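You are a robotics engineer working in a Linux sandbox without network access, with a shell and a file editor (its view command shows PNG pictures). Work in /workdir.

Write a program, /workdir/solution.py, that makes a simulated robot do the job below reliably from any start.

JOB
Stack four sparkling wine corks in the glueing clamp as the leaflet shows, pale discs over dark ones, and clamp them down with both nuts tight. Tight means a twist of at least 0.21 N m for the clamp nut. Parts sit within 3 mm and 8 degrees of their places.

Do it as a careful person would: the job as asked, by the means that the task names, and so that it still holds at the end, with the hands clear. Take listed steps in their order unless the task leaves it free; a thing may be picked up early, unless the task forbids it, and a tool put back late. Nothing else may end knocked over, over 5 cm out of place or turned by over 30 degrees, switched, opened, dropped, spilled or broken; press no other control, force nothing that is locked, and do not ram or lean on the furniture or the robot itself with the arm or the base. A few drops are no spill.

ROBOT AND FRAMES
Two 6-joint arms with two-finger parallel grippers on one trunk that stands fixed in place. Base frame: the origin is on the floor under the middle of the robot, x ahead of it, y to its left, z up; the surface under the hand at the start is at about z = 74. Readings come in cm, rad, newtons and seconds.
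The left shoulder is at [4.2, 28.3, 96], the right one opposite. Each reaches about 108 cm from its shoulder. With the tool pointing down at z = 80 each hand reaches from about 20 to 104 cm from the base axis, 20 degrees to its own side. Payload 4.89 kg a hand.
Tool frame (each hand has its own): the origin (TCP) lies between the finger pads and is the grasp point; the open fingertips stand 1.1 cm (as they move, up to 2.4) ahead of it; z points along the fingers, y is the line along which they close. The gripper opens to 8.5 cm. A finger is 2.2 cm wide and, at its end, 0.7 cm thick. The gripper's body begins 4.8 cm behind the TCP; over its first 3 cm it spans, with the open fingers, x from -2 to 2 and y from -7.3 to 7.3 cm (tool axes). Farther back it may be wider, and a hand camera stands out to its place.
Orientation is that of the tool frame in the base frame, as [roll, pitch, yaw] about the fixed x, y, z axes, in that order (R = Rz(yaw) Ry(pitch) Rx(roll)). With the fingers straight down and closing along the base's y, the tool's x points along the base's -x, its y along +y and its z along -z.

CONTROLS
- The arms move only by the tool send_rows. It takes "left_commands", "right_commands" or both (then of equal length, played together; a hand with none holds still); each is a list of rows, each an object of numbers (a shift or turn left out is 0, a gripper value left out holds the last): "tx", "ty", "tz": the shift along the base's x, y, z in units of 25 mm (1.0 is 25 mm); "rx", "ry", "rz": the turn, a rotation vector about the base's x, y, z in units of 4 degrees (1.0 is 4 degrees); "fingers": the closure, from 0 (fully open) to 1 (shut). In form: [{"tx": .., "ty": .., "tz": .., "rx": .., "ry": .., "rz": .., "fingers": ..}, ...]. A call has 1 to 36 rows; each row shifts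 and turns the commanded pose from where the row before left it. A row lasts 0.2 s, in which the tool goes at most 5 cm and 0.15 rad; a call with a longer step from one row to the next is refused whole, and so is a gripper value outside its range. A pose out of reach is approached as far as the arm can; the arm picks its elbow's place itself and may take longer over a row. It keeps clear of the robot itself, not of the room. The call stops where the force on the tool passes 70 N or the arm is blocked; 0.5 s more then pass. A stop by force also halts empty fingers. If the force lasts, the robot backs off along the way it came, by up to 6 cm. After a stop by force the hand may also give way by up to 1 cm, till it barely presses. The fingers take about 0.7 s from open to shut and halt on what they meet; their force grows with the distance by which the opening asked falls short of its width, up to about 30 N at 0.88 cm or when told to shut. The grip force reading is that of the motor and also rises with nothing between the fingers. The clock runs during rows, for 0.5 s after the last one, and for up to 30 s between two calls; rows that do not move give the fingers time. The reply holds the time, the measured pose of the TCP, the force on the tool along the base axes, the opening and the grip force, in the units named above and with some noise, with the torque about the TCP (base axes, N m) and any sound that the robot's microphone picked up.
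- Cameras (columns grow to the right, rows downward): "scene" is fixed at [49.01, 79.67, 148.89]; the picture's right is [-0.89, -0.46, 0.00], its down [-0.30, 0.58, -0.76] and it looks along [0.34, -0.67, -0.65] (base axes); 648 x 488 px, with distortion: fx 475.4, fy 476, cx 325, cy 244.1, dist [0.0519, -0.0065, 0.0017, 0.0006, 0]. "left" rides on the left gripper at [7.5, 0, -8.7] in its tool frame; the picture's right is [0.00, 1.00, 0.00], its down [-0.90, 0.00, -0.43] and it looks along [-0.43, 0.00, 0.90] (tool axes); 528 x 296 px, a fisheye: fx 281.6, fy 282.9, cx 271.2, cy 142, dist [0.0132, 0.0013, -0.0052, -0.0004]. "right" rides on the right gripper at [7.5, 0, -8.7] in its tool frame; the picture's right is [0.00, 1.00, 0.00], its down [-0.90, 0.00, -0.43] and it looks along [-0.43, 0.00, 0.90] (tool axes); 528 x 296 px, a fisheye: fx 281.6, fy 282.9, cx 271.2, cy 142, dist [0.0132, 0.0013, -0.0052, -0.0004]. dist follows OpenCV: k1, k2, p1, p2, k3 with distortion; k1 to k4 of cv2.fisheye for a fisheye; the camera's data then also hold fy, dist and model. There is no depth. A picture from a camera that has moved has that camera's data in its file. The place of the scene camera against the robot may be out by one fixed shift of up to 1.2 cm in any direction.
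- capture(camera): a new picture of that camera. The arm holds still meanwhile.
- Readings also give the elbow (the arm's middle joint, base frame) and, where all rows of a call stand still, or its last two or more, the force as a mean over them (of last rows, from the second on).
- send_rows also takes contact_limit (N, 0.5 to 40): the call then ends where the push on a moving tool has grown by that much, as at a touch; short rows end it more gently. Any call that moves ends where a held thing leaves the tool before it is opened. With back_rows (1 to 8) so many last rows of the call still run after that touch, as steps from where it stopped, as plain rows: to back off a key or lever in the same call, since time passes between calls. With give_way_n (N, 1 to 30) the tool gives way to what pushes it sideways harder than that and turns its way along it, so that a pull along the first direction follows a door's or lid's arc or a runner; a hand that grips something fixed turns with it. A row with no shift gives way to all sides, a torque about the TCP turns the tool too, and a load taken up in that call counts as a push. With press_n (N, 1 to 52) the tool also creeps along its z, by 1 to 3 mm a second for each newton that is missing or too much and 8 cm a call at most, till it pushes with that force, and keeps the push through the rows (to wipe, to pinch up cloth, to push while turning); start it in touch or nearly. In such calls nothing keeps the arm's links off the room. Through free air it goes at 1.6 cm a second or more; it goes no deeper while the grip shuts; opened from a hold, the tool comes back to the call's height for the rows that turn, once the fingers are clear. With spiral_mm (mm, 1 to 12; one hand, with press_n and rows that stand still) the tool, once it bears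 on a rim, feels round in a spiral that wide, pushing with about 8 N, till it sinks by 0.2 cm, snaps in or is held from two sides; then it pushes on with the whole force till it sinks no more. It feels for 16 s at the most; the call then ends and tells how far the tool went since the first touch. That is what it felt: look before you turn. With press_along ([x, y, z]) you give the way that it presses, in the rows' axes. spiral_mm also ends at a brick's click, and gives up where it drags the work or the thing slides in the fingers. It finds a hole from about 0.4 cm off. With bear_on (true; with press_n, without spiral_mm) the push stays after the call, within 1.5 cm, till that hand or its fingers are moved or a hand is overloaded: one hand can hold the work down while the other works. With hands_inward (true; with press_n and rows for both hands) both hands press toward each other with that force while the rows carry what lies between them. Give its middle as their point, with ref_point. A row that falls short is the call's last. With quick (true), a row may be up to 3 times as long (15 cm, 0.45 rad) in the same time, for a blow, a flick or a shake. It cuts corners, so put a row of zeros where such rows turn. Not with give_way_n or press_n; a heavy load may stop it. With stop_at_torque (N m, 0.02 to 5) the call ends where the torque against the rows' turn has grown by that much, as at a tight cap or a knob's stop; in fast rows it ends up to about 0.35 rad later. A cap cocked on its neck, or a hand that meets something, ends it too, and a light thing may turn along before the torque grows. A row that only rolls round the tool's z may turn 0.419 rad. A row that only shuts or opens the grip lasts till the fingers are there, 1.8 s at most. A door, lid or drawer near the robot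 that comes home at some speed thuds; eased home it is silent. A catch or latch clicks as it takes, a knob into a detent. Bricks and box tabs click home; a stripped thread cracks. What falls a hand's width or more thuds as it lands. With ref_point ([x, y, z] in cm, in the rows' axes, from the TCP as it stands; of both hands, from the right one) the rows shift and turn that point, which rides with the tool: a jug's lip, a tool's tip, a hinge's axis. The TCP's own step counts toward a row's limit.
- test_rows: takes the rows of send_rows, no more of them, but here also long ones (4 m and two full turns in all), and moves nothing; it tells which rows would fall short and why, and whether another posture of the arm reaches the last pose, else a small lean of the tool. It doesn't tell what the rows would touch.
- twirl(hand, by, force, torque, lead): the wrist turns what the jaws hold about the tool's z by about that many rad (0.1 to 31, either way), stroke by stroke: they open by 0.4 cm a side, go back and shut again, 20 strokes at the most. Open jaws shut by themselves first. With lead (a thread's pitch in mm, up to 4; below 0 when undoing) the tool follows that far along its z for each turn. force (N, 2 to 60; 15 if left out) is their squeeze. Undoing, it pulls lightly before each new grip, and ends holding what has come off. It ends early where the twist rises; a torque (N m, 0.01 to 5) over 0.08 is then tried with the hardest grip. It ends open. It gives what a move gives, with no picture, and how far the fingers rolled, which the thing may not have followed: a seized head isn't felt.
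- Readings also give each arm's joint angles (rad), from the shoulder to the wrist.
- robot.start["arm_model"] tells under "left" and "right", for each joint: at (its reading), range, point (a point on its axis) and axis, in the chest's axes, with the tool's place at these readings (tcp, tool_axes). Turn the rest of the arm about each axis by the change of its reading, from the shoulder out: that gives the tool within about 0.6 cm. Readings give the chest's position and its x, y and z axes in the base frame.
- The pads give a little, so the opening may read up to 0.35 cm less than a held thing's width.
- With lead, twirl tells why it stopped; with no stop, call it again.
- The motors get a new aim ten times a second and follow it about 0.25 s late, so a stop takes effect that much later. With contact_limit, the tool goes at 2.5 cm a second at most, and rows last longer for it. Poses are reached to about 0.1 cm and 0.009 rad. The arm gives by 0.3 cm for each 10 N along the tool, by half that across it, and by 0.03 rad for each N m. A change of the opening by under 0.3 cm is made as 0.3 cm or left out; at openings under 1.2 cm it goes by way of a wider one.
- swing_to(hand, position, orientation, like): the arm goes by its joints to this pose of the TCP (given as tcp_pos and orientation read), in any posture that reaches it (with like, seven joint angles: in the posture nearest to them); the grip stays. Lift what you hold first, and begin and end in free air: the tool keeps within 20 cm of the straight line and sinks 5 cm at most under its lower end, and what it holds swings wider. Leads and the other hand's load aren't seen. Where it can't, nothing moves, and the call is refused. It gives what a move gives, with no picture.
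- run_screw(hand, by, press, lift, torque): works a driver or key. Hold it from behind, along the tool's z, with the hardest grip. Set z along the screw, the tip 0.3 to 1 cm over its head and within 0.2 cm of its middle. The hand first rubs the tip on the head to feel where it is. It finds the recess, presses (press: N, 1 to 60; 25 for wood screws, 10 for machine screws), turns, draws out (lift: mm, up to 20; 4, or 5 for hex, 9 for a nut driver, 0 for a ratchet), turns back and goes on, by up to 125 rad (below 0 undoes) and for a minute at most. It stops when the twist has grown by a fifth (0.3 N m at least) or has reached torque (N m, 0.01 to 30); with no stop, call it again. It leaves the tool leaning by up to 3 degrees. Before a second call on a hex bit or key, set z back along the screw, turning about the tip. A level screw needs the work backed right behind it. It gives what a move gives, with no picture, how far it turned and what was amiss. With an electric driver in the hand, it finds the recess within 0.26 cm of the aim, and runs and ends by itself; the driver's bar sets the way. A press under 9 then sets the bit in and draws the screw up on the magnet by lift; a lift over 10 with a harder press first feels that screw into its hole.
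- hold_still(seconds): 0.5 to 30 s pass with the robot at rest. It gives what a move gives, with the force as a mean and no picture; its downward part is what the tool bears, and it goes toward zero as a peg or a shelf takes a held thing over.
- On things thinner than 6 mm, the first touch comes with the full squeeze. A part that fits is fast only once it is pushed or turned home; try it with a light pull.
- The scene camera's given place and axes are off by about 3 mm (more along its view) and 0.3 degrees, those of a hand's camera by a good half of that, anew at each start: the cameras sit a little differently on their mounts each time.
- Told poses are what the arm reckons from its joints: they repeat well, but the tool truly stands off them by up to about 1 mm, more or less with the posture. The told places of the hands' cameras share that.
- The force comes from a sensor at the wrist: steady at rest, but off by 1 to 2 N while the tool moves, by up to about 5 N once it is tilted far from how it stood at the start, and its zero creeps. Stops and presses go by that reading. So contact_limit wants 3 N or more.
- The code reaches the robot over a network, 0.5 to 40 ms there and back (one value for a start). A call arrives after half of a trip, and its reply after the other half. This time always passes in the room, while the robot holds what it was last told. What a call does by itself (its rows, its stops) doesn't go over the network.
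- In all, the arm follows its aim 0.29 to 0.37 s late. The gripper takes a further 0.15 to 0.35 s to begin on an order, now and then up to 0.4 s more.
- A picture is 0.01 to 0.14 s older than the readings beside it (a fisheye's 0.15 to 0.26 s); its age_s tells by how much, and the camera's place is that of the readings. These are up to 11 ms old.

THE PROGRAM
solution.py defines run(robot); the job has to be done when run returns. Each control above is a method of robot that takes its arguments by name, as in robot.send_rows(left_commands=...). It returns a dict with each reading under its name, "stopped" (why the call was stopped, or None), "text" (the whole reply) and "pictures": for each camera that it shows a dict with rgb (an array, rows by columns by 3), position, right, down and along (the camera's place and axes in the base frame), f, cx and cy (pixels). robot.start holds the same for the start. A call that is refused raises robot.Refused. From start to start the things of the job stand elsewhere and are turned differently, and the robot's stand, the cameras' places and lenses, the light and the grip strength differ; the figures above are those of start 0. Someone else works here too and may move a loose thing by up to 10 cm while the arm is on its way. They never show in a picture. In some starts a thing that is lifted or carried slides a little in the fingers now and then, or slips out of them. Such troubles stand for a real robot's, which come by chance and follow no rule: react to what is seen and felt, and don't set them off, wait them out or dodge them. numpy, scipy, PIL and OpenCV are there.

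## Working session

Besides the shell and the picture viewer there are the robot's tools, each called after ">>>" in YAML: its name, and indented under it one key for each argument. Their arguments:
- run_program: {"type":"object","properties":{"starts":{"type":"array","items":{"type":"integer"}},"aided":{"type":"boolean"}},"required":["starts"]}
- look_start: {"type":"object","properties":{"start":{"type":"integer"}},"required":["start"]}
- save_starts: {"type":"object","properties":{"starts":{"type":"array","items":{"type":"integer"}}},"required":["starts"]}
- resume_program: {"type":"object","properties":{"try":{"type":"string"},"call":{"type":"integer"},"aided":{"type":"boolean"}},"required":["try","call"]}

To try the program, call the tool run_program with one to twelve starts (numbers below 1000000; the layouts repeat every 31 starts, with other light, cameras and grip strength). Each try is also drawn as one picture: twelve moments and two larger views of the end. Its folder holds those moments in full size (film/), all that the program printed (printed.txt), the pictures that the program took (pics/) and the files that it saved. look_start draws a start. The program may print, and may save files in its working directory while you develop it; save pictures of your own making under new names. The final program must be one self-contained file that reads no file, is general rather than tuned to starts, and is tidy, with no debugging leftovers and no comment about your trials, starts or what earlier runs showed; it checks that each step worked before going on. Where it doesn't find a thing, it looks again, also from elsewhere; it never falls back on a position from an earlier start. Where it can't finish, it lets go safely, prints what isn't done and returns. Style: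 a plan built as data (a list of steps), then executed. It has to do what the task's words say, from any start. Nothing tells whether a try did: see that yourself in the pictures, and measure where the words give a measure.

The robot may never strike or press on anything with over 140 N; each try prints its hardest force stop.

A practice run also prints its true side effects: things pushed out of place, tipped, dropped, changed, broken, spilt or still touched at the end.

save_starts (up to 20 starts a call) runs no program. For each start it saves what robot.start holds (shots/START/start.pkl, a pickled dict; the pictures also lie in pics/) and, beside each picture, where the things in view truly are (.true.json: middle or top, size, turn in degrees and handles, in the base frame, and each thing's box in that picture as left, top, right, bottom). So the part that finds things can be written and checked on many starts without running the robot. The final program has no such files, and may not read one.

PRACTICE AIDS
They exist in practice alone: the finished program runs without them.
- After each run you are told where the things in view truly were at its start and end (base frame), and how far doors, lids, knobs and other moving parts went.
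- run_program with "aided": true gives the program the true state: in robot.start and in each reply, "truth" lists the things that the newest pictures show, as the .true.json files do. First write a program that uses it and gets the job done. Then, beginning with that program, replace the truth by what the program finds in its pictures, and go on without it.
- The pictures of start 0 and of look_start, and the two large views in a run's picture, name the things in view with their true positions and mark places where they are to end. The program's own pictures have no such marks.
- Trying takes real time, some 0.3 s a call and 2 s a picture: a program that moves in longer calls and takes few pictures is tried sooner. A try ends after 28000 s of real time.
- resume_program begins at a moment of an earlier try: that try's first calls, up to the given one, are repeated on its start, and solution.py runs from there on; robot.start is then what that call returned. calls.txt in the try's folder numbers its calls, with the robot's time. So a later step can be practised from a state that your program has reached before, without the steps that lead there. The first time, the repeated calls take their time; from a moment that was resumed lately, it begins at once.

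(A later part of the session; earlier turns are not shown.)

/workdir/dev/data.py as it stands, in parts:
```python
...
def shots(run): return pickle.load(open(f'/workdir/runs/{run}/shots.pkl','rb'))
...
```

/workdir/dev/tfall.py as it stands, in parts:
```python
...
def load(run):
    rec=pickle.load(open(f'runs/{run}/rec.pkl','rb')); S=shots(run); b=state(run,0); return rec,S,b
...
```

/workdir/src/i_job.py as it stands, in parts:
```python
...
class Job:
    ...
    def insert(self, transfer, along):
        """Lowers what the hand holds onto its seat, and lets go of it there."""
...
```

>>> run_program:
  starts: [62,63,64,65,66,67,68,69,70,72,75,88]
  aided: true

```text
start 62: the simulator could not run this start; take another

start 63: the program ran to its end; ended at 2056 s after 957 calls; force stops 0; side effects: glue pad on the floor; picture: runs/030_start63/film.png
truly, at the start (base frame, cm): clamp base middle [77.4, 7.1, 79.5], turned -95.0 degrees; cork body middle [80.4, 31.5, 76.2], turned -104.0 degrees; dark cork disc middle [83.6, -13.8, 76.1], turned -66.0 degrees; pale cork disc middle [77.8, -16.3, 76.1], turned -66.0 degrees; press pad middle [89.6, 9.7, 75.2], turned -113.0 degrees; cork body middle [82.1, 38.5, 76.2], turned -104.0 degrees; dark cork disc middle [85.9, -18.9, 76.1], turned -66.0 degrees; pale cork disc middle [80.0, -21.5, 76.1], turned -66.0 degrees; press pad middle [64.9, -20.2, 75.2], turned -158.0 degrees; cork body middle [73.7, 33.1, 76.2], turned -104.0 degrees; dark cork disc middle [88.1, -24.1, 76.1], turned -66.0 degrees; pale cork disc middle [82.2, -26.6, 76.1], turned -66.0 degrees; press pad middle [86.4, -2.2, 75.2], turned 107.0 degrees; cork body middle [75.5, 40.1, 76.2], turned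 -104.0 degrees; dark cork disc middle [90.3, -29.2, 76.1], turned -66.0 degrees; pale cork disc middle [84.5, -31.7, 76.1], turned -66.0 degrees
truly, at the end (base frame, cm): clamp base middle [77.4, 7.1, 79.5], turned -95.0 degrees; cork body middle [76.7, -1.2, 77.2], turned -96.0 degrees; dark cork disc middle [78.2, 15.5, 79.3], turned -59.0 degrees; pale cork disc middle [77.6, 9.9, 79.9], turned -75.0 degrees; press pad middle [78.2, 15.5, 81.4], turned -118.0 degrees; cork body middle [77.7, 9.9, 77.2], turned -98.0 degrees; dark cork disc middle [77.6, 9.9, 79.3], turned -73.0 degrees; pale cork disc middle [77.2, 4.3, 79.9], turned -74.0 degrees; press pad middle [3.2, 94.4, 1.2], turned -177.0 degrees; cork body middle [77.2, 4.3, 77.2], turned -97.0 degrees; dark cork disc middle [77.2, 4.3, 79.3], turned -75.0 degrees; pale cork disc middle [76.7, -1.2, 79.9], turned -74.0 degrees; press pad middle [77.7, 9.9, 81.4], turned 112.0 degrees; cork body middle [78.1, 15.5, 77.2], turned -110.0 degrees; dark cork disc middle [76.6, -1.2, 79.3], turned -74.0 degrees; pale cork disc middle [78.2, 15.5, 79.9], turned 40.0 degrees
put a pad into cage 2: DROP pad
put a pad into cage 3: DROP pad
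put a pad into cage 4: no loose pad is to be seen
put a pad into cage 4: no loose pad is to be seen
put a pad into cage 4: no loose pad is to be seen
put a pad into cage 4: no loose pad is to be seen
put a pad into cage 4: no loose pad is to be seen
put a pad into cage 4: no loose pad is to be seen
put a pad into cage 4: no loose pad is to be seen
put a pad into cage 4: no loose pad is to be seen
Not done: put a pad into cage 4; keep the clamp within reach; lay the bar on the pads; set a nut on stud 1; set a nut on stud 2; run nut 1 down; run nut 2 down; tighten both nuts; take the hands clear
calls 957 clock 2055.6 shots 292

start 64: the program ran to its end; ended at 2314 s after 927 calls; force stops 0; side effects: none; picture: runs/030_start64/film.png
truly, at the start (base frame, cm): clamp base middle [95.6, 12.4, 79.5], turned 101.0 degrees; cork body middle [91.6, 45.1, 76.2], turned -72.0 degrees; dark cork disc middle [80.1, -15.8, 76.1], turned -105.0 degrees; pale cork disc middle [73.9, -14.2, 76.1], turned -105.0 degrees; press pad middle [93.2, -7.2, 75.2], turned -35.0 degrees; cork body middle [89.3, 51.9, 76.2], turned -72.0 degrees; dark cork disc middle [78.7, -21.3, 76.1], turned -105.0 degrees; pale cork disc middle [72.5, -19.6, 76.1], turned -105.0 degrees; press pad middle [89.8, -28.4, 75.2], turned -34.0 degrees; cork body middle [85.1, 42.9, 76.2], turned -72.0 degrees; dark cork disc middle [77.3, -26.7, 76.1], turned -105.0 degrees; pale cork disc middle [71.1, -25.1, 76.1], turned -105.0 degrees; press pad middle [89.1, -23.0, 75.2], turned -12.0 degrees; cork body middle [82.9, 49.8, 76.2], turned -72.0 degrees; dark cork disc middle [75.9, -32.1, 76.1], turned -105.0 degrees; pale cork disc middle [69.7, -30.5, 76.1], turned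 -105.0 degrees
truly, at the end (base frame, cm): clamp base middle [88.6, 16.3, 79.5], turned 79.0 degrees; cork body middle [88.1, 13.6, 77.2], turned -73.0 degrees; dark cork disc middle [90.3, 24.6, 79.3], turned -165.0 degrees; pale cork disc middle [90.3, 24.6, 79.9], turned -101.0 degrees; press pad middle [90.3, 24.6, 81.4], turned -96.0 degrees; cork body middle [90.3, 24.6, 77.2], turned -73.0 degrees; dark cork disc middle [89.2, 19.1, 79.3], turned -136.0 degrees; pale cork disc middle [89.2, 19.1, 79.9], turned -104.0 degrees; press pad middle [89.2, 19.1, 81.4], turned -78.0 degrees; cork body middle [87.0, 8.1, 77.2], turned -53.0 degrees; dark cork disc middle [88.1, 13.6, 79.3], turned -155.0 degrees; pale cork disc middle [88.1, 13.6, 79.9], turned -136.0 degrees; press pad middle [88.2, 13.6, 81.3], turned -115.0 degrees; cork body middle [89.2, 19.1, 77.2], turned -73.0 degrees; dark cork disc middle [87.0, 8.1, 79.3], turned -155.0 degrees; pale cork disc middle [87.0, 8.1, 79.9], turned -126.0 degrees
put a body into cage 4: the fingers did not shut on the body
put a pad into cage 2: DROP pad
put a pad into cage 3: DROP pad
put a pad into cage 3: the part slipped out of the fingers
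set a nut on stud 1: DROP nut
set a nut on stud 1: the fingers did not shut on the nut
Done: four corks are stacked and both nuts are tight.
calls 927 clock 2314.5 shots 219

start 65: the simulator could not run this start; take another

start 66: the program ran to its end; ended at 1631 s after 722 calls; force stops 0; side effects: none; picture: runs/030_start66/film.png
truly, at the start (base frame, cm): clamp base middle [81.8, 6.5, 79.5], turned -86.0 degrees; cork body middle [82.8, 41.7, 76.2], turned -102.0 degrees; dark cork disc middle [74.4, -14.9, 76.1], turned -77.0 degrees; pale cork disc middle [68.2, -16.3, 76.1], turned -77.0 degrees; press pad middle [86.1, -30.9, 75.2], turned 78.0 degrees; cork body middle [84.3, 48.7, 76.2], turned -102.0 degrees; dark cork disc middle [75.6, -20.4, 76.1], turned -77.0 degrees; pale cork disc middle [69.4, -21.8, 76.1], turned -77.0 degrees; press pad middle [98.8, -2.2, 75.2], turned 7.0 degrees; cork body middle [76.2, 43.0, 76.2], turned -102.0 degrees; dark cork disc middle [76.8, -25.9, 76.1], turned -77.0 degrees; pale cork disc middle [70.6, -27.2, 76.1], turned -77.0 degrees; press pad middle [94.6, 8.2, 75.2], turned 13.0 degrees; cork body middle [77.6, 50.1, 76.2], turned -102.0 degrees; dark cork disc middle [78.0, -31.3, 76.1], turned -77.0 degrees; pale cork disc middle [71.8, -32.7, 76.1], turned -77.0 degrees
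truly, at the end (base frame, cm): clamp base middle [81.7, 6.6, 79.5], turned -85.0 degrees; cork body middle [82.4, -1.8, 77.2], turned -101.0 degrees; dark cork disc middle [81.0, 15.0, 79.3], turned -68.0 degrees; pale cork disc middle [81.0, 14.9, 79.9], turned -69.0 degrees; press pad middle [81.7, 3.6, 81.8], turned -47.0 degrees; cork body middle [81.4, 9.3, 77.2], turned -103.0 degrees; pale cork disc middle [81.5, 9.4, 79.9], turned -66.0 degrees; press pad middle [80.9, 14.9, 81.4], turned 63.0 degrees; cork body middle [81.9, 3.8, 77.2], turned -95.0 degrees; dark cork disc middle [82.4, -1.8, 79.3], turned -70.0 degrees; pale cork disc middle [81.9, 3.8, 79.9], turned -68.0 degrees; press pad middle [81.5, 9.3, 81.4], turned -40.0 degrees; cork body middle [81.0, 14.9, 77.2], turned -95.0 degrees; dark cork disc middle [81.5, 9.4, 79.3], turned -172.0 degrees; pale cork disc middle [82.4, -1.9, 79.9], turned -67.0 degrees; press pad middle [82.5, 1.2, 80.6], turned 180.0 degrees
put a pad into cage 1: DROP pad
put a pad into cage 3: DROP pad
put a pad into cage 3: a part has fallen onto the clamp
put a pad into cage 3: a part has fallen onto the clamp
put a pad into cage 3: a part has fallen onto the clamp
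put a pad into cage 3: a part has fallen onto the clamp
put a pad into cage 3: the part slipped out of the fingers
put a pad into cage 3: a part has fallen onto the clamp
put a pad into cage 3: the part slipped out of the fingers
Not done: put a pad into cage 3; put a pad into cage 4; keep the clamp within reach; lay the bar on the pads; set a nut on stud 1; set a nut on stud 2; run nut 1 down; run nut 2 down; tighten both nuts; take the hands clear
calls 722 clock 1630.7 shots 215

start 67: the program ran to its end; ended at 2030 s after 797 calls; force stops 0; side effects: none; picture: runs/030_start67/film.png
truly, at the start (base frame, cm): clamp base middle [81.9, 12.0, 79.5], turned 78.0 degrees; cork body middle [85.5, 42.4, 76.2], turned -108.0 degrees; dark cork disc middle [88.4, -10.2, 76.1], turned -87.0 degrees; pale cork disc middle [82.0, -10.5, 76.1], turned -87.0 degrees; press pad middle [69.7, -20.4, 75.2], turned 107.0 degrees; cork body middle [87.8, 49.2, 76.2], turned -108.0 degrees; dark cork disc middle [88.6, -15.8, 76.1], turned -87.0 degrees; pale cork disc middle [82.3, -16.1, 76.1], turned -87.0 degrees; press pad middle [92.7, 8.7, 75.2], turned -146.0 degrees; cork body middle [79.0, 44.5, 76.2], turned -108.0 degrees; dark cork disc middle [88.9, -21.4, 76.1], turned -87.0 degrees; pale cork disc middle [82.5, -21.7, 76.1], turned -87.0 degrees; press pad middle [99.5, -15.6, 75.2], turned 177.0 degrees; cork body middle [81.3, 51.4, 76.2], turned -108.0 degrees; dark cork disc middle [89.2, -27.0, 76.1], turned -87.0 degrees; pale cork disc middle [82.8, -27.3, 76.1], turned -87.0 degrees
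truly, at the end (base frame, cm): clamp base middle [81.7, 12.0, 79.5], turned 78.0 degrees; cork body middle [79.9, 3.7, 77.2], turned -91.0 degrees; dark cork disc middle [83.5, 20.1, 79.3], turned 10.0 degrees; pale cork disc middle [83.5, 20.2, 79.8], turned -108.0 degrees; press pad middle [79.9, 3.7, 81.4], turned -61.0 degrees; cork body middle [82.4, 14.7, 77.2], turned -111.0 degrees; dark cork disc middle [82.3, 14.7, 79.3], turned -88.0 degrees; pale cork disc middle [82.3, 14.7, 79.8], turned -87.0 degrees; press pad middle [83.5, 20.1, 81.3], turned 152.0 degrees; cork body middle [81.2, 9.2, 77.2], turned -103.0 degrees; dark cork disc middle [81.1, 9.2, 79.3], turned -88.0 degrees; pale cork disc middle [81.1, 9.2, 79.9], turned -88.0 degrees; press pad middle [82.3, 14.7, 81.3], turned -147.0 degrees; cork body middle [83.6, 20.2, 77.2], turned -111.0 degrees; dark cork disc middle [79.9, 3.7, 79.3], turned -86.0 degrees; pale cork disc middle [79.9, 3.7, 79.9], turned -84.0 degrees
put a body into cage 4: the fingers did not shut on the body
put a pad into cage 1: DROP pad
put a pad into cage 3: DROP pad
put a pad into cage 4: DROP pad
lay the bar on the pads: DROP bar
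set a nut on stud 1: DROP nut
set a nut on stud 2: the part slipped out of the fingers
Done: four corks are stacked and both nuts are tight.
calls 797 clock 2029.8 shots 190

start 68: the program ran to its end; ended at 1848 s after 688 calls; force stops 0; side effects: none; picture: runs/030_start68/film.png
truly, at the start (base frame, cm): clamp base middle [82.9, 7.6, 79.5], turned -95.0 degrees; cork body middle [77.8, 31.8, 76.2], turned -80.0 degrees; dark cork disc middle [75.9, -14.8, 76.1], turned -72.0 degrees; pale cork disc middle [69.8, -16.7, 76.1], turned -72.0 degrees; press pad middle [96.0, 3.6, 75.2], turned -67.0 degrees; cork body middle [76.6, 38.9, 76.2], turned -80.0 degrees; dark cork disc middle [77.6, -20.1, 76.1], turned -72.0 degrees; pale cork disc middle [71.5, -22.1, 76.1], turned -72.0 degrees; press pad middle [98.4, -12.3, 75.2], turned 14.0 degrees; cork body middle [71.1, 30.7, 76.2], turned -80.0 degrees; dark cork disc middle [79.3, -25.4, 76.1], turned -72.0 degrees; pale cork disc middle [73.2, -27.4, 76.1], turned -72.0 degrees; press pad middle [88.6, -18.4, 75.2], turned -41.0 degrees; cork body middle [69.9, 37.8, 76.2], turned -80.0 degrees; dark cork disc middle [81.0, -30.8, 76.1], turned -72.0 degrees; pale cork disc middle [74.9, -32.7, 76.1], turned -72.0 degrees
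truly, at the end (base frame, cm): clamp base middle [82.8, 7.7, 79.5], turned -96.0 degrees; cork body middle [82.5, 4.9, 77.2], turned -76.0 degrees; dark cork disc middle [83.6, 16.0, 79.2], turned -67.0 degrees; pale cork disc middle [83.6, 16.0, 79.8], turned -68.0 degrees; press pad middle [82.1, -0.7, 81.4], turned -52.0 degrees; cork body middle [83.7, 16.0, 77.2], turned -76.0 degrees; dark cork disc middle [82.6, 4.9, 79.3], turned -67.0 degrees; pale cork disc middle [83.1, 10.4, 79.8], turned -67.0 degrees; press pad middle [83.6, 16.0, 81.3], turned 39.0 degrees; cork body middle [82.0, -0.7, 77.2], turned -76.0 degrees; dark cork disc middle [82.0, -0.7, 79.3], turned -67.0 degrees; pale cork disc middle [82.0, -0.7, 79.9], turned -67.0 degrees; press pad middle [83.1, 10.4, 81.3], turned -35.0 degrees; cork body middle [83.1, 10.4, 77.2], turned -76.0 degrees; dark cork disc middle [83.1, 10.4, 79.3], turned 23.0 degrees; pale cork disc middle [82.6, 4.8, 79.9], turned 51.0 degrees
put a pad into cage 1: DROP pad
put a pad into cage 3: DROP pad
put a pad into cage 4: DROP pad
set a nut on stud 1: DROP nut
Done: four corks are stacked and both nuts are tight.
calls 688 clock 1848.4 shots 155

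start 69: the program ran to its end; ended at 1957 s after 754 calls; force stops 0; side effects: none; picture: runs/030_start69/film.png
truly, at the start (base frame, cm): clamp base middle [90.6, 15.9, 79.5], turned 83.0 degrees; cork body middle [75.8, 42.1, 76.2], turned -97.0 degrees; dark cork disc middle [88.8, -7.8, 76.1], turned -96.0 degrees; pale cork disc middle [82.5, -7.2, 76.1], turned -96.0 degrees; press pad middle [66.4, -21.0, 75.2], turned 63.0 degrees; cork body middle [76.6, 49.3, 76.2], turned -97.0 degrees; dark cork disc middle [88.3, -13.4, 76.1], turned -96.0 degrees; pale cork disc middle [81.9, -12.8, 76.1], turned -96.0 degrees; press pad middle [95.8, -11.1, 75.2], turned 26.0 degrees; cork body middle [69.0, 43.0, 76.2], turned -97.0 degrees; dark cork disc middle [87.8, -19.0, 76.1], turned -96.0 degrees; pale cork disc middle [81.4, -18.3, 76.1], turned -96.0 degrees; press pad middle [83.7, -33.4, 75.2], turned -117.0 degrees; cork body middle [69.9, 50.1, 76.2], turned -97.0 degrees; dark cork disc middle [87.2, -24.5, 76.1], turned -96.0 degrees; pale cork disc middle [80.8, -23.9, 76.1], turned -96.0 degrees
truly, at the end (base frame, cm): clamp base middle [88.8, 16.5, 79.5], turned 76.0 degrees; cork body middle [88.2, 13.8, 77.2], turned -100.0 degrees; dark cork disc middle [89.5, 19.3, 79.3], turned -140.0 degrees; pale cork disc middle [90.9, 24.7, 79.9], turned -108.0 degrees; press pad middle [90.9, 24.7, 81.4], turned 79.0 degrees; cork body middle [90.9, 24.7, 77.2], turned -101.0 degrees; dark cork disc middle [88.1, 13.8, 79.3], turned -139.0 degrees; pale cork disc middle [89.5, 19.3, 79.9], turned -149.0 degrees; press pad middle [88.2, 13.8, 81.3], turned -23.0 degrees; cork body middle [86.8, 8.4, 77.2], turned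 -100.0 degrees; dark cork disc middle [86.8, 8.4, 79.2], turned -160.0 degrees; pale cork disc middle [88.1, 13.9, 79.8], turned -129.0 degrees; press pad middle [89.6, 19.2, 81.3], turned -81.0 degrees; cork body middle [89.5, 19.2, 77.2], turned -102.0 degrees; dark cork disc middle [90.9, 24.7, 79.3], turned -102.0 degrees; pale cork disc middle [86.8, 8.4, 79.8], turned -140.0 degrees
put a pad into cage 1: DROP pad
put a pad into cage 2: DROP pad
put a pad into cage 3: DROP pad
lay the bar on the pads: DROP bar
set a nut on stud 1: DROP nut
Done: four corks are stacked and both nuts are tight.
calls 754 clock 1957.3 shots 174

start 70: the simulator could not run this start; take another

start 72: the program ran to its end; ended at 2138 s after 858 calls; force stops 0; side effects: none; picture: runs/030_start72/film.png
truly, at the start (base frame, cm): clamp base middle [84.0, 8.3, 79.5], turned 132.0 degrees; cork body middle [78.4, 40.1, 76.2], turned -100.0 degrees; dark cork disc middle [80.1, -16.1, 76.1], turned -96.0 degrees; pale cork disc middle [73.8, -15.4, 76.1], turned -96.0 degrees; press pad middle [64.5, -25.8, 75.2], turned 157.0 degrees; cork body middle [79.6, 47.2, 76.2], turned -100.0 degrees; dark cork disc middle [79.6, -21.6, 76.1], turned -96.0 degrees; pale cork disc middle [73.2, -21.0, 76.1], turned -96.0 degrees; press pad middle [66.1, -6.7, 75.2], turned -175.0 degrees; cork body middle [71.6, 41.2, 76.2], turned -100.0 degrees; dark cork disc middle [79.0, -27.2, 76.1], turned -96.0 degrees; pale cork disc middle [72.6, -26.6, 76.1], turned -96.0 degrees; press pad middle [95.5, -11.0, 75.2], turned -68.0 degrees; cork body middle [72.8, 48.3, 76.2], turned -100.0 degrees; dark cork disc middle [78.4, -32.8, 76.1], turned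 -96.0 degrees; pale cork disc middle [72.1, -32.1, 76.1], turned -96.0 degrees
truly, at the end (base frame, cm): clamp base middle [82.2, 7.9, 79.5], turned 108.0 degrees; cork body middle [84.9, -0.1, 77.2], turned -102.0 degrees; dark cork disc middle [79.6, 15.8, 79.3], turned -126.0 degrees; pale cork disc middle [79.6, 15.8, 79.9], turned -97.0 degrees; press pad middle [79.6, 15.9, 81.4], turned -155.0 degrees; cork body middle [81.3, 10.5, 77.2], turned -107.0 degrees; dark cork disc middle [83.1, 5.2, 79.3], turned -97.0 degrees; pale cork disc middle [81.4, 10.5, 79.9], turned -97.0 degrees; press pad middle [84.9, -0.1, 81.3], turned -167.0 degrees; cork body middle [83.1, 5.2, 77.2], turned -105.0 degrees; dark cork disc middle [84.9, -0.1, 79.2], turned -97.0 degrees; pale cork disc middle [84.9, -0.1, 79.8], turned -96.0 degrees; press pad middle [83.1, 5.2, 81.3], turned 9.0 degrees; cork body middle [79.6, 15.8, 77.2], turned -102.0 degrees; dark cork disc middle [81.4, 10.5, 79.3], turned 173.0 degrees; pale cork disc middle [83.1, 5.2, 79.8], turned 163.0 degrees
bring the clamp within reach: the part slipped out of the fingers
put a pad into cage 1: DROP pad
put a pad into cage 2: DROP pad
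put a pad into cage 3: DROP pad
lay the bar on the pads: the part slipped out of the fingers
lay the bar on the pads: the part slipped out of the fingers
set a nut on stud 1: DROP nut
Done: four corks are stacked and both nuts are tight.
calls 858 clock 2137.7 shots 204

start 75: the simulator could not run this start; take another

start 88: the program ran to its end; ended at 1889 s after 734 calls; force stops 0; side effects: none; picture: runs/030_start88/film.png
truly, at the start (base frame, cm): clamp base middle [84.4, 12.0, 79.5], turned -90.0 degrees; cork body middle [89.3, 43.4, 76.2], turned -85.0 degrees; dark cork disc middle [76.2, -13.2, 76.1], turned -74.0 degrees; pale cork disc middle [70.0, -14.9, 76.1], turned -74.0 degrees; press pad middle [78.3, -41.3, 75.2], turned -30.0 degrees; cork body middle [88.7, 50.5, 76.2], turned -85.0 degrees; dark cork disc middle [77.7, -18.6, 76.1], turned -74.0 degrees; pale cork disc middle [71.5, -20.3, 76.1], turned -74.0 degrees; press pad middle [71.6, 7.4, 75.2], turned 45.0 degrees; cork body middle [82.5, 42.8, 76.2], turned -85.0 degrees; dark cork disc middle [79.2, -24.0, 76.1], turned -74.0 degrees; pale cork disc middle [73.0, -25.7, 76.1], turned -74.0 degrees; press pad middle [66.7, -3.9, 75.2], turned 90.0 degrees; cork body middle [81.9, 50.0, 76.2], turned -85.0 degrees; dark cork disc middle [80.7, -29.4, 76.1], turned -74.0 degrees; pale cork disc middle [74.5, -31.1, 76.1], turned -74.0 degrees
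truly, at the end (base frame, cm): clamp base middle [84.4, 12.0, 79.5], turned -90.0 degrees; cork body middle [84.4, 9.2, 77.2], turned -85.0 degrees; dark cork disc middle [84.3, 20.4, 79.3], turned -72.0 degrees; pale cork disc middle [84.3, 20.4, 79.8], turned -72.0 degrees; press pad middle [84.4, 3.6, 81.4], turned 70.0 degrees; cork body middle [84.4, 20.4, 77.2], turned -86.0 degrees; dark cork disc middle [84.4, 14.8, 79.3], turned -113.0 degrees; pale cork disc middle [84.4, 14.8, 79.9], turned -72.0 degrees; press pad middle [84.3, 14.8, 81.3], turned 15.0 degrees; cork body middle [84.4, 3.6, 77.2], turned -89.0 degrees; dark cork disc middle [84.4, 3.6, 79.3], turned -73.0 degrees; pale cork disc middle [84.4, 9.2, 79.9], turned -113.0 degrees; press pad middle [84.3, 20.4, 81.3], turned 121.0 degrees; cork body middle [84.4, 14.8, 77.2], turned -85.0 degrees; dark cork disc middle [84.4, 9.2, 79.3], turned -162.0 degrees; pale cork disc middle [84.4, 3.6, 79.9], turned -176.0 degrees
put a pad into cage 1: DROP pad
put a pad into cage 2: DROP pad
put a pad into cage 3: DROP pad
put a pad into cage 4: no loose pad is to be seen
set a nut on stud 1: DROP nut
Done: four corks are stacked and both nuts are tight.
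calls 734 clock 1888.9 shots 179
```

```bash
cd /workdir; free -m; pgrep -af "drysyn" | head; wc -l tmp/syn1.txt; grep -B1 -E "TROUBLE|TOUCH|CRASH" tmp/syn1.txt | cut -c1-200 | head -60; ls runs | grep 030; for s in 62 65 70 75; do ls runs/030_start$s 2>/dev/null | tr '\n' ' '; tail -2 runs/030_start$s/log.txt 2>/dev/null | cut -c1-160; done
```

```text
               total        used        free      shared  buff/cache   available
Mem:            3984         306        3748          13         107        3678
Swap:              0           0           0
131 tmp/syn1.txt
seed 18 029_start49 L18 rows 2082 routes 90 17s
  TOUCH -24.6 find the clamp and the parts Pose(p=array([ 60.71, -43.27, 106.33]), yaw=np.float64(-0.033956549408426184), lean=-1.6917452190891106e-19) Pose(p=array([ 38., -27., 102.]), yaw=0.0, lean=
--
seed 26 029_start57 L26 rows 1865 routes 83 21s
  TROUBLE lay the bar on the pads: the bar is out of reach
--
seed 44 027_start44 L13 rows 1812 routes 75 27s
  TROUBLE set a nut on stud 2: the nut is out of reach
seed 45 027_start45 L14 rows 1547 routes 64 13s
  TROUBLE lay the bar on the pads: the bar is out of reach
--
seed 49 029_start49 L18 rows 1936 routes 81 13s
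  TOUCH -24.6 find the clamp and the parts Pose(p=array([ 60.71, -43.27, 106.33]), yaw=np.float64(-0.033956549408426184), lean=-1.6917452190891106e-19) Pose(p=array([ 38., -27., 102.]), yaw=0.0, lean=
--
seed 57 029_start57 L26 rows 1901 routes 83 21s
  TROUBLE lay the bar on the pads: the bar is out of reach
--
seed 80 029_start49 L18 rows 2040 routes 90 16s
  TOUCH -24.6 find the clamp and the parts Pose(p=array([ 60.71, -43.27, 106.33]), yaw=np.float64(-0.033956549408426184), lean=-1.6917452190891106e-19) Pose(p=array([ 38., -27., 102.]), yaw=0.0, lean=
--
seed 88 029_start57 L26 rows 1618 routes 66 12s
  TROUBLE lay the bar on the pads: the bar is out of reach
--
seed 111 029_start49 L18 rows 2044 routes 90 15s
  TOUCH -24.6 find the clamp and the parts Pose(p=array([ 60.71, -43.27, 106.33]), yaw=np.float64(-0.033956549408426184), lean=-1.6917452190891106e-19) Pose(p=array([ 38., -27., 102.]), yaw=0.0, lean=
--
seed 113 029_start51 L20 rows 2075 routes 88 15s
  TOUCH -0.2 lay the bar on the pads Pose(p=array([73.4 ,  9.32, 82.53]), yaw=np.float64(86.54102983091693), lean=1.4834899487836532e-29) Pose(p=array([83.23,  8.03, 88.93]), yaw=np.float64(89.7073531
--
seed 119 029_start57 L26 rows 1582 routes 66 12s
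  TROUBLE lay the bar on the pads: the bar is out of reach
030_start62
030_start63
030_start64
030_start65
030_start66
030_start67
030_start68
030_start69
030_start70
030_start72
030_start75
030_start88
log.txt pics printed.txt solution.py   #683 t1526.0 l move<travel<go<over_nut 17r  [78.31, 27.98, 88.9] y-0.4 l-0.1 F[-0.6, 0.2, 0.1] g14.8 w0.0
  #684 shot 171 left look<slab_seen<slab_below<over_nut
log.txt pics printed.txt solution.py   #632 shot 176 left look<slab_seen<slab_below<over_nut
NOTE slab base 2 1.0 [79.71  9.3 ] 99.52 [-0.1  -0.08]
log.txt pics printed.txt solution.py   #592 shot 143 right look<slab_seen<slab_below<over_nut
NOTE slab base 2 1.0 [82.41 11.19] 90.67 [-0.27  0.06]
log.txt pics printed.txt solution.py   #747 t1465.2 r move<travel<go<survey 7r  [83.96, -27.02, 97.01] y0.0 l10.1 F[-0.4, -0.1, -0.5] g0.0 w8.51
  #748 shot 203 right look<survey<recover<perform
```

```bash
cd /workdir && grep -H -E "NOTE DROP|NOTE inspect|TROUBLE" runs/030_start{63,64,66,67,72,88}/log.txt | sed 's/runs.030_start//; s/.log.txt:/ /; s/NOTE //' | cut -c1-130 | awk '{k=$1; c[k]++; if (c[k]<=22) print}'
```

```text
63 DROP pad lift 5 10 [91.78  0.29 83.53] [91.42 -2.93 83.64]
63 TROUBLE DROP pad
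63 inspect pad [92.81 -3.74] -> pad [93.17 -3.77 74.  ] 118 184.03 0.56
63 DROP pad way 6 15 [ 64.84 -20.15  83.34] [77.38  4.32 86.02]
63 TROUBLE DROP pad
63 inspect pad [92.84 -3.73] -> pad [93.19 -3.76 74.  ] 118 183.49 0.56
63 inspect pad [92.84 -3.73] -> pad [93.19 -3.75 74.  ] 118 183.4 0.55
63 inspect pad [ 91.18 -30.86] -> pad [ 92.66 -31.47  74.  ] 118 122.28 0.2
63 inspect pad [ 85.07 -33.6 ] -> pad [ 86.21 -33.95  75.  ] 118 119.23 0.2
63 inspect pad [94.5 -9.5] -> pad [ 94.28 -10.29  74.  ] 0 0.0 0.67
63 TROUBLE no loose pad is to be seen
63 inspect pad [ 91.19 -30.83] -> pad [ 92.67 -31.51  74.  ] 118 121.59 0.21
63 inspect pad [ 85.79 -33.26] -> pad [ 86.13 -34.72  74.  ] 118 115.0 0.25
63 TROUBLE no loose pad is to be seen
63 inspect pad [ 87.6 -18.3] -> pad [ 85.94 -18.94  74.  ] 0 0.0 0.0
63 inspect pad [ 85.75 -33.27] -> pad [ 85.99 -34.72  74.  ] 118 115.98 0.27
63 inspect pad [ 85.39 -13.28] -> pad [ 84.14 -14.21  74.  ] 0 0.0 0.0
63 inspect pad [ 91.21 -30.86] -> pad [ 92.26 -31.33  75.  ] 118 117.28 0.23
63 TROUBLE no loose pad is to be seen
63 inspect pad [ 87.61 -18.3 ] -> pad [ 85.96 -18.94  74.  ] 0 0.0 0.0
63 inspect pad [ 91.13 -30.95] -> pad [ 92.73 -31.62  74.  ] 118 118.93 0.24
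63 inspect pad [ 85.71 -33.32] -> pad [ 85.99 -34.7   74.  ] 118 114.26 0.27
64 TROUBLE the fingers did not shut on the body
64 inspect body [92.58 44.39] -> body [92.55 44.43 74.4 ] 0 0.0 0.81
64 DROP pad way 1 22 [ 87.93 -22.    83.43] [89.59 20.48 86.11]
64 TROUBLE DROP pad
64 inspect pad [ 88.37 -23.82] -> pad [ 88.43 -23.8   74.  ] 118 51.62 0.52
64 inspect pad [ 80.3  -21.81] -> pad [ 80.21 -22.85  75.  ] 118 179.07 0.2
64 DROP pad lift 2 7 [ 79.77 -42.82  83.62] [ 78.16 -42.52  83.73]
64 TROUBLE DROP pad
64 inspect pad [ 78.95 -44.3 ] -> pad [ 78.83 -44.76  74.  ] 118 117.2 0.53
64 inspect pad [ 88.42 -23.74] -> pad [ 88.44 -23.79  74.  ] 118 56.38 0.49
64 inspect pad [93.7  20.88] -> pad [94.7  22.32 75.  ] 118 199.92 0.17
64 inspect pad [ 80.89 -14.19] -> pad [ 81.31 -14.31  75.  ] 118 255.16 0.22
64 TROUBLE the part slipped out of the fingers
64 inspect pad [ 93.92 -27.35] -> pad [ 93.89 -27.42  74.  ] 0 -0.0 0.77
64 inspect pad [ 78.91 -44.26] -> pad [ 78.86 -44.67  74.  ] 118 118.09 0.49
64 inspect pad [93.72 20.62] -> pad [94.55 21.81 75.  ] 118 200.2 0.17
64 inspect pad [ 91.84 -26.96] -> pad [ 93.55 -27.44  74.  ] 0 0.0 0.0
64 inspect pad [ 80.9  -14.18] -> pad [ 81.27 -14.29  75.  ] 118 255.01 0.21
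64 inspect pad [ 89.5 -22. ] -> pad [ 89.21 -22.21  74.  ] 0 0.0 0.77
64 DROP nut lift 6 11 [72.27 36.63 82.52] [70.95 36.67 83.21]
64 TROUBLE DROP nut
64 inspect nut [79.11 40.14] -> nut [79.17 40.16 74.  ] 0 0.0 0.67
66 DROP pad way 0 14 [94.4   8.53 83.59] [81.09 15.27 86.1 ]
66 TROUBLE DROP pad
66 inspect pad [98.08  5.92] -> pad [98.14  5.9  74.  ] 0 0.0 0.66
66 DROP pad way 9 18 [ 92.66 -29.79  83.46] [81.9   3.86 85.98]
66 TROUBLE DROP pad
66 inspect pad [ 72.66 -34.24] -> pad [ 72.07 -33.57  74.  ] 0 0.0 0.0
66 inspect pad [ 75.72 -13.36] -> pad [ 76.07 -13.94  75.  ] 118 183.69 0.21
66 TROUBLE a part has fallen onto the clamp
66 inspect pad [ 75.71 -13.31] -> pad [ 75.72 -12.57  75.  ] 118 183.86 0.22
66 TROUBLE a part has fallen onto the clamp
66 inspect pad [ 75.77 -13.22] -> pad [ 75.28 -12.92  75.  ] 118 282.79 0.25
66 TROUBLE a part has fallen onto the clamp
66 inspect pad [ 75.7  -13.15] -> pad [ 74.22 -14.78  74.  ] 0 0.0 0.0
66 TROUBLE a part has fallen onto the clamp
66 inspect pad [ 72.64 -34.16] -> pad [ 71.14 -33.    74.  ] 0 0.0 0.0
66 inspect pad [ 75.7  -13.35] -> pad [ 76.05 -13.94  75.  ] 118 183.05 0.2
66 TROUBLE the part slipped out of the fingers
66 TROUBLE a part has fallen onto the clamp
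66 inspect pad [ 75.75 -13.32] -> pad [ 74.79 -13.03  75.  ] 118 282.62 0.22
66 TROUBLE the part slipped out of the fingers
67 TROUBLE the fingers did not shut on the body
67 inspect body [83.76 50.42] -> body [83.64 50.46 74.4 ] 0 0.0 0.79
67 DROP pad way 4 12 [92.51  8.9  83.54] [83.75 20.36 86.18]
67 TROUBLE DROP pad
67 inspect pad [89.82 14.39] -> pad [89.79 14.43 74.  ] 0 0.0 0.83
67 DROP pad lift 4 9 [ 69.68 -20.34  83.38] [ 71.66 -19.68  83.64]
67 TROUBLE DROP pad
67 inspect pad [ 71.   -21.38] -> pad [ 71.61 -21.89  74.  ] 118 94.06 0.49
67 inspect pad [ 72. -22.] -> pad [ 72.17 -22.11  74.  ] 0 0.0 0.68
67 DROP pad way 4 16 [ 72.21 -22.18  83.38] [80.12  3.78 86.03]
67 TROUBLE DROP pad
67 inspect pad [77.18 -3.97] -> pad [77.21 -3.99 74.  ] 118 325.7 0.48
67 inspect pad [92.   5.5] -> pad [92.18  5.74 74.  ] 118 207.74 0.55
67 inspect pad [94.5 10.5] -> pad [94.75 11.86 74.  ] 0 0.0 0.69
67 DROP bar way 1 11 [67.08 13.89 82.51] [81.84 11.89 88.94]
67 TROUBLE DROP bar
67 DROP nut lift 6 11 [82.58 32.23 82.55] [81.17 34.09 83.07]
67 TROUBLE DROP nut
67 inspect nut [87.04 40.95] -> nut [87.07 40.99 74.4 ] 0 0.0 0.67
67 TROUBLE the part slipped out of the fingers
67 inspect nut [100.74  22.83] -> nut [100.75  23.06  74.  ] 0 -0.0 0.49
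72 TROUBLE the part slipped out of the fingers
72 DROP pad way 2 13 [66.11 -6.6  83.4 ] [79.48 16.01 86.05]
72 TROUBLE DROP pad
72 inspect pad [67.11 -3.67] -> pad [67.06 -3.6  74.  ] 0 0.0 0.71
72 DROP pad lift 7 12 [67.19 -3.59 83.34] [68.15 -1.95 84.32]
72 TROUBLE DROP pad
72 inspect pad [68.94 -4.03] -> pad [69.04 -4.37 74.  ] 118 105.11 0.52
72 DROP pad way 4 18 [ 95.16 -11.    83.52] [83.27  5.09 86.17]
72 TROUBLE DROP pad
72 inspect pad [92.89 -5.81] -> pad [92.86 -5.79 74.  ] 0 0.0 0.5
72 inspect pad [68.79 -4.41] -> pad [68.92 -4.38 74.  ] 118 104.59 0.53
72 inspect pad [ 71.94 -33.75] -> pad [ 71.97 -34.05  75.  ] 118 81.95 0.19
72 inspect pad [74.5 -4.5] -> pad [74.47 -4.42 74.  ] 0 0.0 0.71
72 TROUBLE the part slipped out of the fingers
72 TROUBLE the part slipped out of the fingers
72 DROP nut lift 6 11 [92.83 48.89 82.52] [93.26 48.28 82.7 ]
72 TROUBLE DROP nut
72 inspect nut [103.68  57.49] -> nut [104.55  58.3   74.  ] 0 0.0 0.44
88 DROP pad lift 4 9 [71.65  7.56 83.4 ] [71.71  8.86 83.88]
88 TROUBLE DROP pad
88 inspect pad [71.57 15.46] -> pad [71.57 15.42 74.  ] 0 -0.0 0.73
88 DROP pad lift 7 12 [71.57 15.5  83.43] [70.65 16.95 83.95]
88 TROUBLE DROP pad
88 inspect pad [71.74 23.89] -> pad [71.8  23.91 74.  ] 0 0.0 0.7
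88 DROP pad lift 4 9 [ 78.56 -40.47  83.65] [ 78.87 -43.19  84.1 ]
88 TROUBLE DROP pad
88 inspect pad [ 79.   -42.65] -> pad [ 78.93 -42.35  74.  ] 118 76.59 0.35
88 inspect pad [ 79.1  -42.77] -> pad [ 78.96 -42.38  74.  ] 118 75.18 0.36
88 TROUBLE no loose pad is to be seen
88 inspect pad [ 78.97 -42.22] -> pad [ 78.94 -42.39  74.  ] 118 78.49 0.35
88 inspect pad [ 79.14 -42.7 ] -> pad [ 78.92 -42.41  74.  ] 118 78.72 0.37
88 inspect pad [ 89.5 -22. ] -> pad [ 89.26 -21.53  74.  ] 180 -0.0 0.69
88 inspect pad [ 89.5 -22. ] -> pad [ 90.02 -23.23  74.  ] 118 300.07 0.48
88 inspect pad [ 89.5 -17. ] -> pad [ 88.4  -16.05  74.  ] 0 0.0 0.76
88 DROP nut way 2 12 [100.42  32.69  82.8 ] [83.92 25.01 89.13]
88 TROUBLE DROP nut
88 inspect nut [97.62 31.21] -> nut [97.7  31.23 74.  ] 0 -0.0 0.82
```

View /workdir/runs/030_start66/film.png

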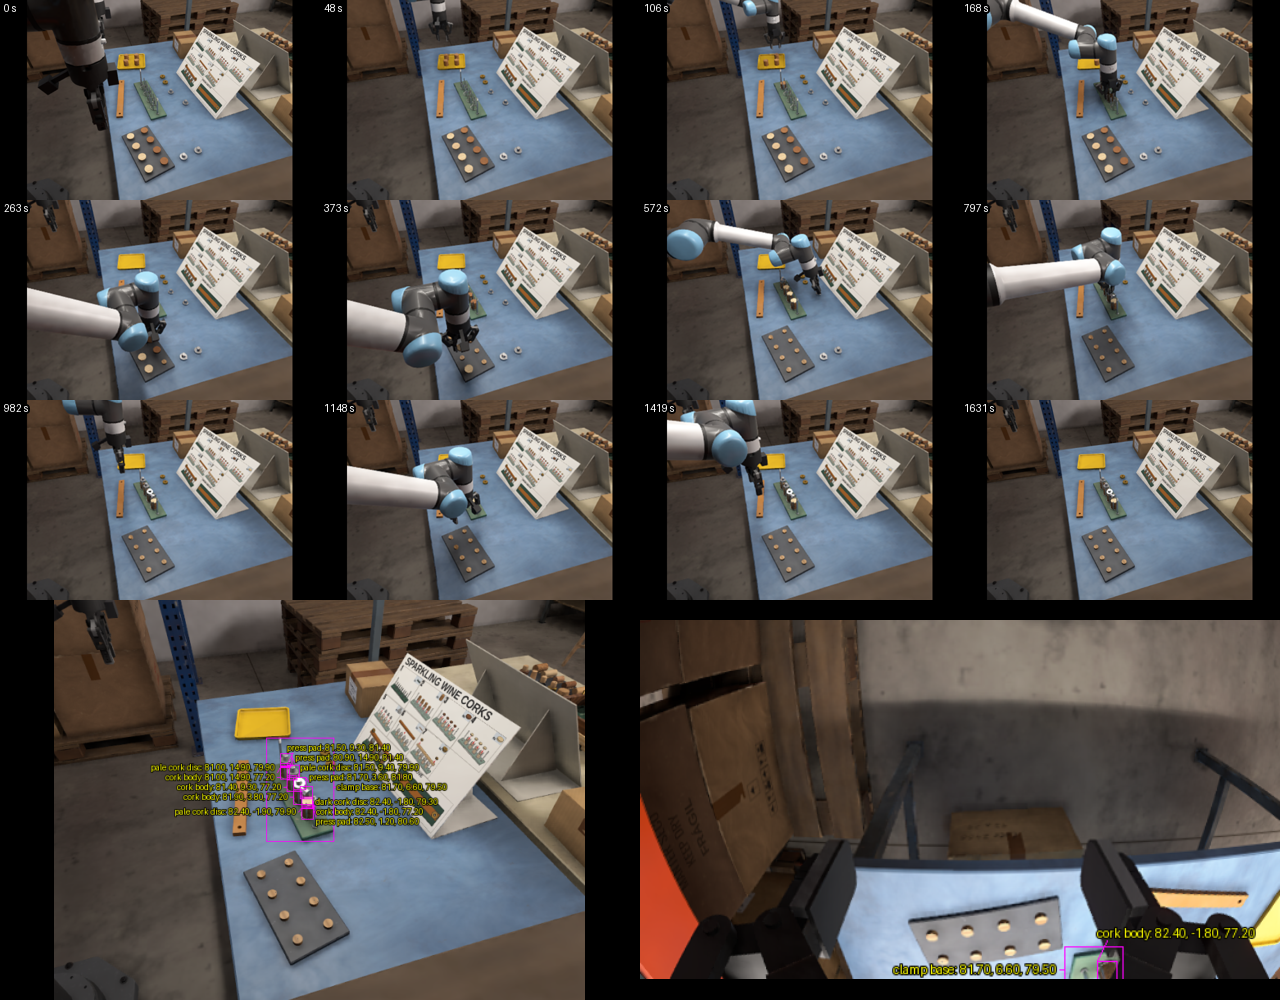

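```bash
cd /workdir && n=$(grep -n "NOTE DROP" runs/030_start66/log.txt | sed -n 2p | cut -d: -f1); tail -n +$n runs/030_start66/log.txt | grep -v -E "survey|shot|NOTE slab|inspect|move<|lift<back" | cut -c1-175 | head -48; python - <<'E'
import sys; sys.path.insert(0,'/workdir/dev')
import pickle
S=pickle.load(open('/workdir/runs/030_start66/shots.pkl','rb')); last=None
for i,s in enumerate(S):
    t=[(tuple(t['centre']),t['tilt']) for t in s['truth'] or [] if 'pad' in t['name'] and t['centre'][2]>78 and t['tilt']>3]
    if t and t!=last: print(i,s['n'],s['name'],t); last=t
E
```

```text
NOTE DROP pad way 9 18 [ 92.66 -29.79  83.46] [81.9   3.86 85.98]
TROUBLE DROP pad
  #265 t629.3 r grip<release<let_go<recover 1r  [81.9, 3.86, 85.98] y-84.9 l0.1 F[0.3, -0.3, -0.3] g0.0 w5.52
  #266 t630.4 r lift<let_go<recover<perform 2r  [81.91, 3.88, 90.93] y-84.9 l-0.1 F[0.8, -0.8, -0.1] g0.1 w5.52
  #315 t737.1 l feel<gauge<clear_off<sits 14r contact_limit=6.0 [81.9, 3.96, 83.81] y94.8 l0.0 F[-0.2, -1.0, 0.0] g0.1 w5.48
  #316 t738.6 l grip<gauge<clear_off<sits 1r  [81.9, 3.96, 83.81] y94.8 l0.0 F[-0.4, -1.0, -0.2] g0.2 w2.49
NOTE gauge -2.8 81.2 2.49
  #317 t739.9 l grip<release<back_out<clear_off 1r  [81.9, 3.96, 83.81] y94.8 l0.0 F[-0.6, -1.2, -0.1] g0.0 w5.48
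  #322 t747.8 l feel<gauge<sits<install 17r contact_limit=6.0 [81.98, 4.02, 82.8] y94.8 l0.2 F[-0.2, -1.1, -0.6] g0.0 w5.48
  #323 t749.3 l grip<gauge<sits<install 1r  [81.98, 4.02, 82.8] y94.8 l0.2 F[-0.2, -1.1, -0.3] g0.0 w2.49
NOTE gauge -2.8 80.2 2.49
  #324 t750.8 l grip<release<back_out<sits 1r  [81.98, 4.02, 82.8] y94.8 l0.2 F[-0.4, -1.0, -0.7] g0.1 w5.48
NOTE part pad 0.77 1.0 0.67 [-0.03 -0.06]
  #332 t769.1 r feel<take<take_<fetch 15r contact_limit=6.0 [86.26, -30.59, 77.5] y50.0 l-10.0 F[0.4, 0.6, 0.3] g0.1 w2.55
  #333 t770.4 r grip<hold<take<take_ 1r  [86.26, -30.59, 77.51] y50.5 l-10.0 F[0.2, 0.6, 0.9] g23.1 w1.52
  #337 t779.9 r feel<insert<install<perform 6r contact_limit=6.0 [81.84, 3.6, 84.37] y-85.2 l-10.0 F[-0.1, -0.3, 1.4] g23.0 w1.52 STOP stopped in row 6 (right hand): the force
NOTE short 0.66
  #338 t797.2 r work_in<insert<install<perform 3r press_n=8.0 press_along=[0.0, 0.0, -1.0] spiral_mm=3.5 [81.92, 3.32, 83.89] y-84.4 l-9.9 F[2.7, -7.7, 7.3] g22.6 w1.52
NOTE spiral 0.18 [-0.24 -0.01]
  #339 t799.4 r grip<release<insert<install 1r  [81.91, 3.32, 83.89] y-84.4 l-9.9 F[-0.2, -1.2, -0.5] g0.0 w2.6
  #346 t816.1 l touch<press_stack<install<perform 26r contact_limit=10.0 [82.1, 3.91, 85.29] y-17.8 l0.1 F[0.5, -1.5, 1.3] g12.7 w0.0 STOP stopped in row 19 (left hand): the f
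  #348 t818.3 l lift<press_stack<install<perform 1r  [81.98, 3.95, 88.73] y-17.8 l0.1 F[0.0, -0.9, -1.1] g18.3 w0.0
NOTE stack left 0 0.32
  #352 t827.9 l feel<gauge<clear_off<press_stack 16r contact_limit=6.0 [81.91, 4.02, 82.84] y95.1 l-0.1 F[-0.4, -1.3, -1.1] g0.0 w5.52
  #353 t829.4 l grip<gauge<clear_off<press_stack 1r  [81.9, 4.03, 82.83] y95.1 l-0.1 F[-0.5, -0.9, -0.8] g18.9 w3.04
NOTE gauge -2.8 80.2 3.04
TROUBLE a part has fallen onto the clamp
  #354 t832.0 l grip<release<let_go<recover 1r  [81.9, 4.04, 82.83] y95.1 l-0.1 F[-0.3, -1.3, -0.6] g0.2 w4.11
  #355 t833.4 l lift<let_go<recover<perform 3r  [81.92, 4.04, 91.22] y95.1 l-0.1 F[-0.1, -1.2, -0.4] g0.1 w4.11
  #399 t927.8 l feel<gauge<clear_off<sits 14r contact_limit=6.0 [81.99, 4.03, 83.83] y95.0 l-0.1 F[0.2, -1.1, -0.6] g0.0 w5.52
  #400 t930.0 l grip<gauge<clear_off<sits 1r  [82.01, 4.04, 83.82] y95.0 l-0.1 F[-0.2, -1.1, 0.2] g0.0 w2.55
NOTE gauge -2.8 81.2 2.55
  #401 t931.5 l grip<release<back_out<clear_off 1r  [82.01, 4.04, 83.82] y95.0 l-0.1 F[-0.3, -1.3, -0.6] g0.0 w5.57
  #406 t939.4 l feel<gauge<sits<install 17r contact_limit=6.0 [81.93, 4.07, 82.78] y95.0 l-0.1 F[0.3, -1.5, -0.2] g0.0 w5.57
  #407 t940.9 l grip<gauge<sits<install 1r  [81.94, 4.07, 82.79] y95.0 l0.1 F[-0.1, -1.4, 0.2] g18.3 w3.08
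NOTE gauge -2.8 80.2 3.08
  #408 t942.2 l grip<release<back_out<sits 1r  [81.94, 4.07, 82.79] y95.0 l0.1 F[0.1, -1.5, -0.2] g0.1 w5.57
  #414 t954.3 l touch<press_stack<install<perform 26r contact_limit=10.0 [82.07, 3.84, 85.35] y-17.9 l0.0 F[-0.1, -1.0, 1.6] g18.4 w0.0 STOP stopped in row 18 (left hand): the
  #416 t956.5 l lift<press_stack<install<perform 1r  [81.99, 3.99, 88.8] y-17.4 l0.0 F[0.1, -1.8, -0.9] g18.7 w0.0
NOTE stack left 0 0.38
  #420 t965.9 l feel<gauge<clear_off<press_stack 16r contact_limit=6.0 [82.0, 4.06, 82.81] y95.1 l-0.1 F[-0.2, -1.8, -0.6] g0.1 w5.48
  #421 t967.2 l grip<gauge<clear_off<press_stack 1r  [81.99, 4.06, 82.81] y95.1 l-0.1 F[-0.2, -1.7, -0.6] g17.4 w3.08
NOTE gauge -2.8 80.2 3.08
TROUBLE a part has fallen onto the clamp
  #422 t969.7 l grip<release<let_go<recover 1r  [81.99, 4.06, 82.81] y95.1 l-0.1 F[0.0, -1.7, -0.7] g0.0 w4.16
  #423 t971.0 l lift<let_go<recover<perform 3r  [82.0, 4.03, 91.18] y95.1 l-0.0 F[0.1, -1.5, -1.0] g0.1 w4.16
  #467 t1062.8 l feel<gauge<clear_off<sits 13r contact_limit=6.0 [81.94, 4.08, 83.84] y95.1 l-0.3 F[0.3, -1.8, -0.5] g0.1 w5.48
  #468 t1064.3 l grip<gauge<clear_off<sits 1r  [81.95, 4.08, 83.87] y95.1 l-0.3 F[1.1, -1.7, 0.3] g0.3 w2.53
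88 344 look<slab_seen<slab_below<press_stack [((81.8, 3.7, 81.7), 11)]
89 351 look<slab_seen<slab_below<gauge [((81.8, 3.7, 81.7), 14)]
90 358 look<survey<recover<perform [((81.9, 3.7, 81.7), 15)]
109 405 look<slab_seen<slab_below<gauge [((81.9, 3.7, 81.7), 14)]
112 426 look<survey<recover<perform [((81.9, 3.7, 81.7), 16)]
131 473 look<slab_seen<slab_below<gauge [((81.8, 3.7, 81.7), 16)]
132 480 look<slab_seen<slab_below<press_stack [((81.9, 3.7, 81.7), 16)]
133 487 look<slab_seen<slab_below<gauge [((81.9, 3.7, 81.7), 15)]
134 494 look<survey<recover<perform [((81.8, 3.7, 81.7), 15)]
153 541 look<slab_seen<slab_below<gauge [((81.8, 3.7, 81.7), 16)]
154 548 look<slab_seen<slab_below<press_stack [((81.9, 3.7, 81.7), 16)]
155 555 look<slab_seen<slab_below<gauge [((81.9, 3.7, 81.7), 15)]
177 613 look<survey<recover<perform [((81.7, 3.6, 81.8), 19)]
194 661 look<slab_seen<slab_below<press_stack [((81.9, 3.7, 81.7), 15)]
195 668 look<slab_seen<slab_below<gauge [((81.9, 3.7, 81.7), 14)]
196 675 look<survey<recover<perform [((81.9, 3.7, 81.7), 15)]
```

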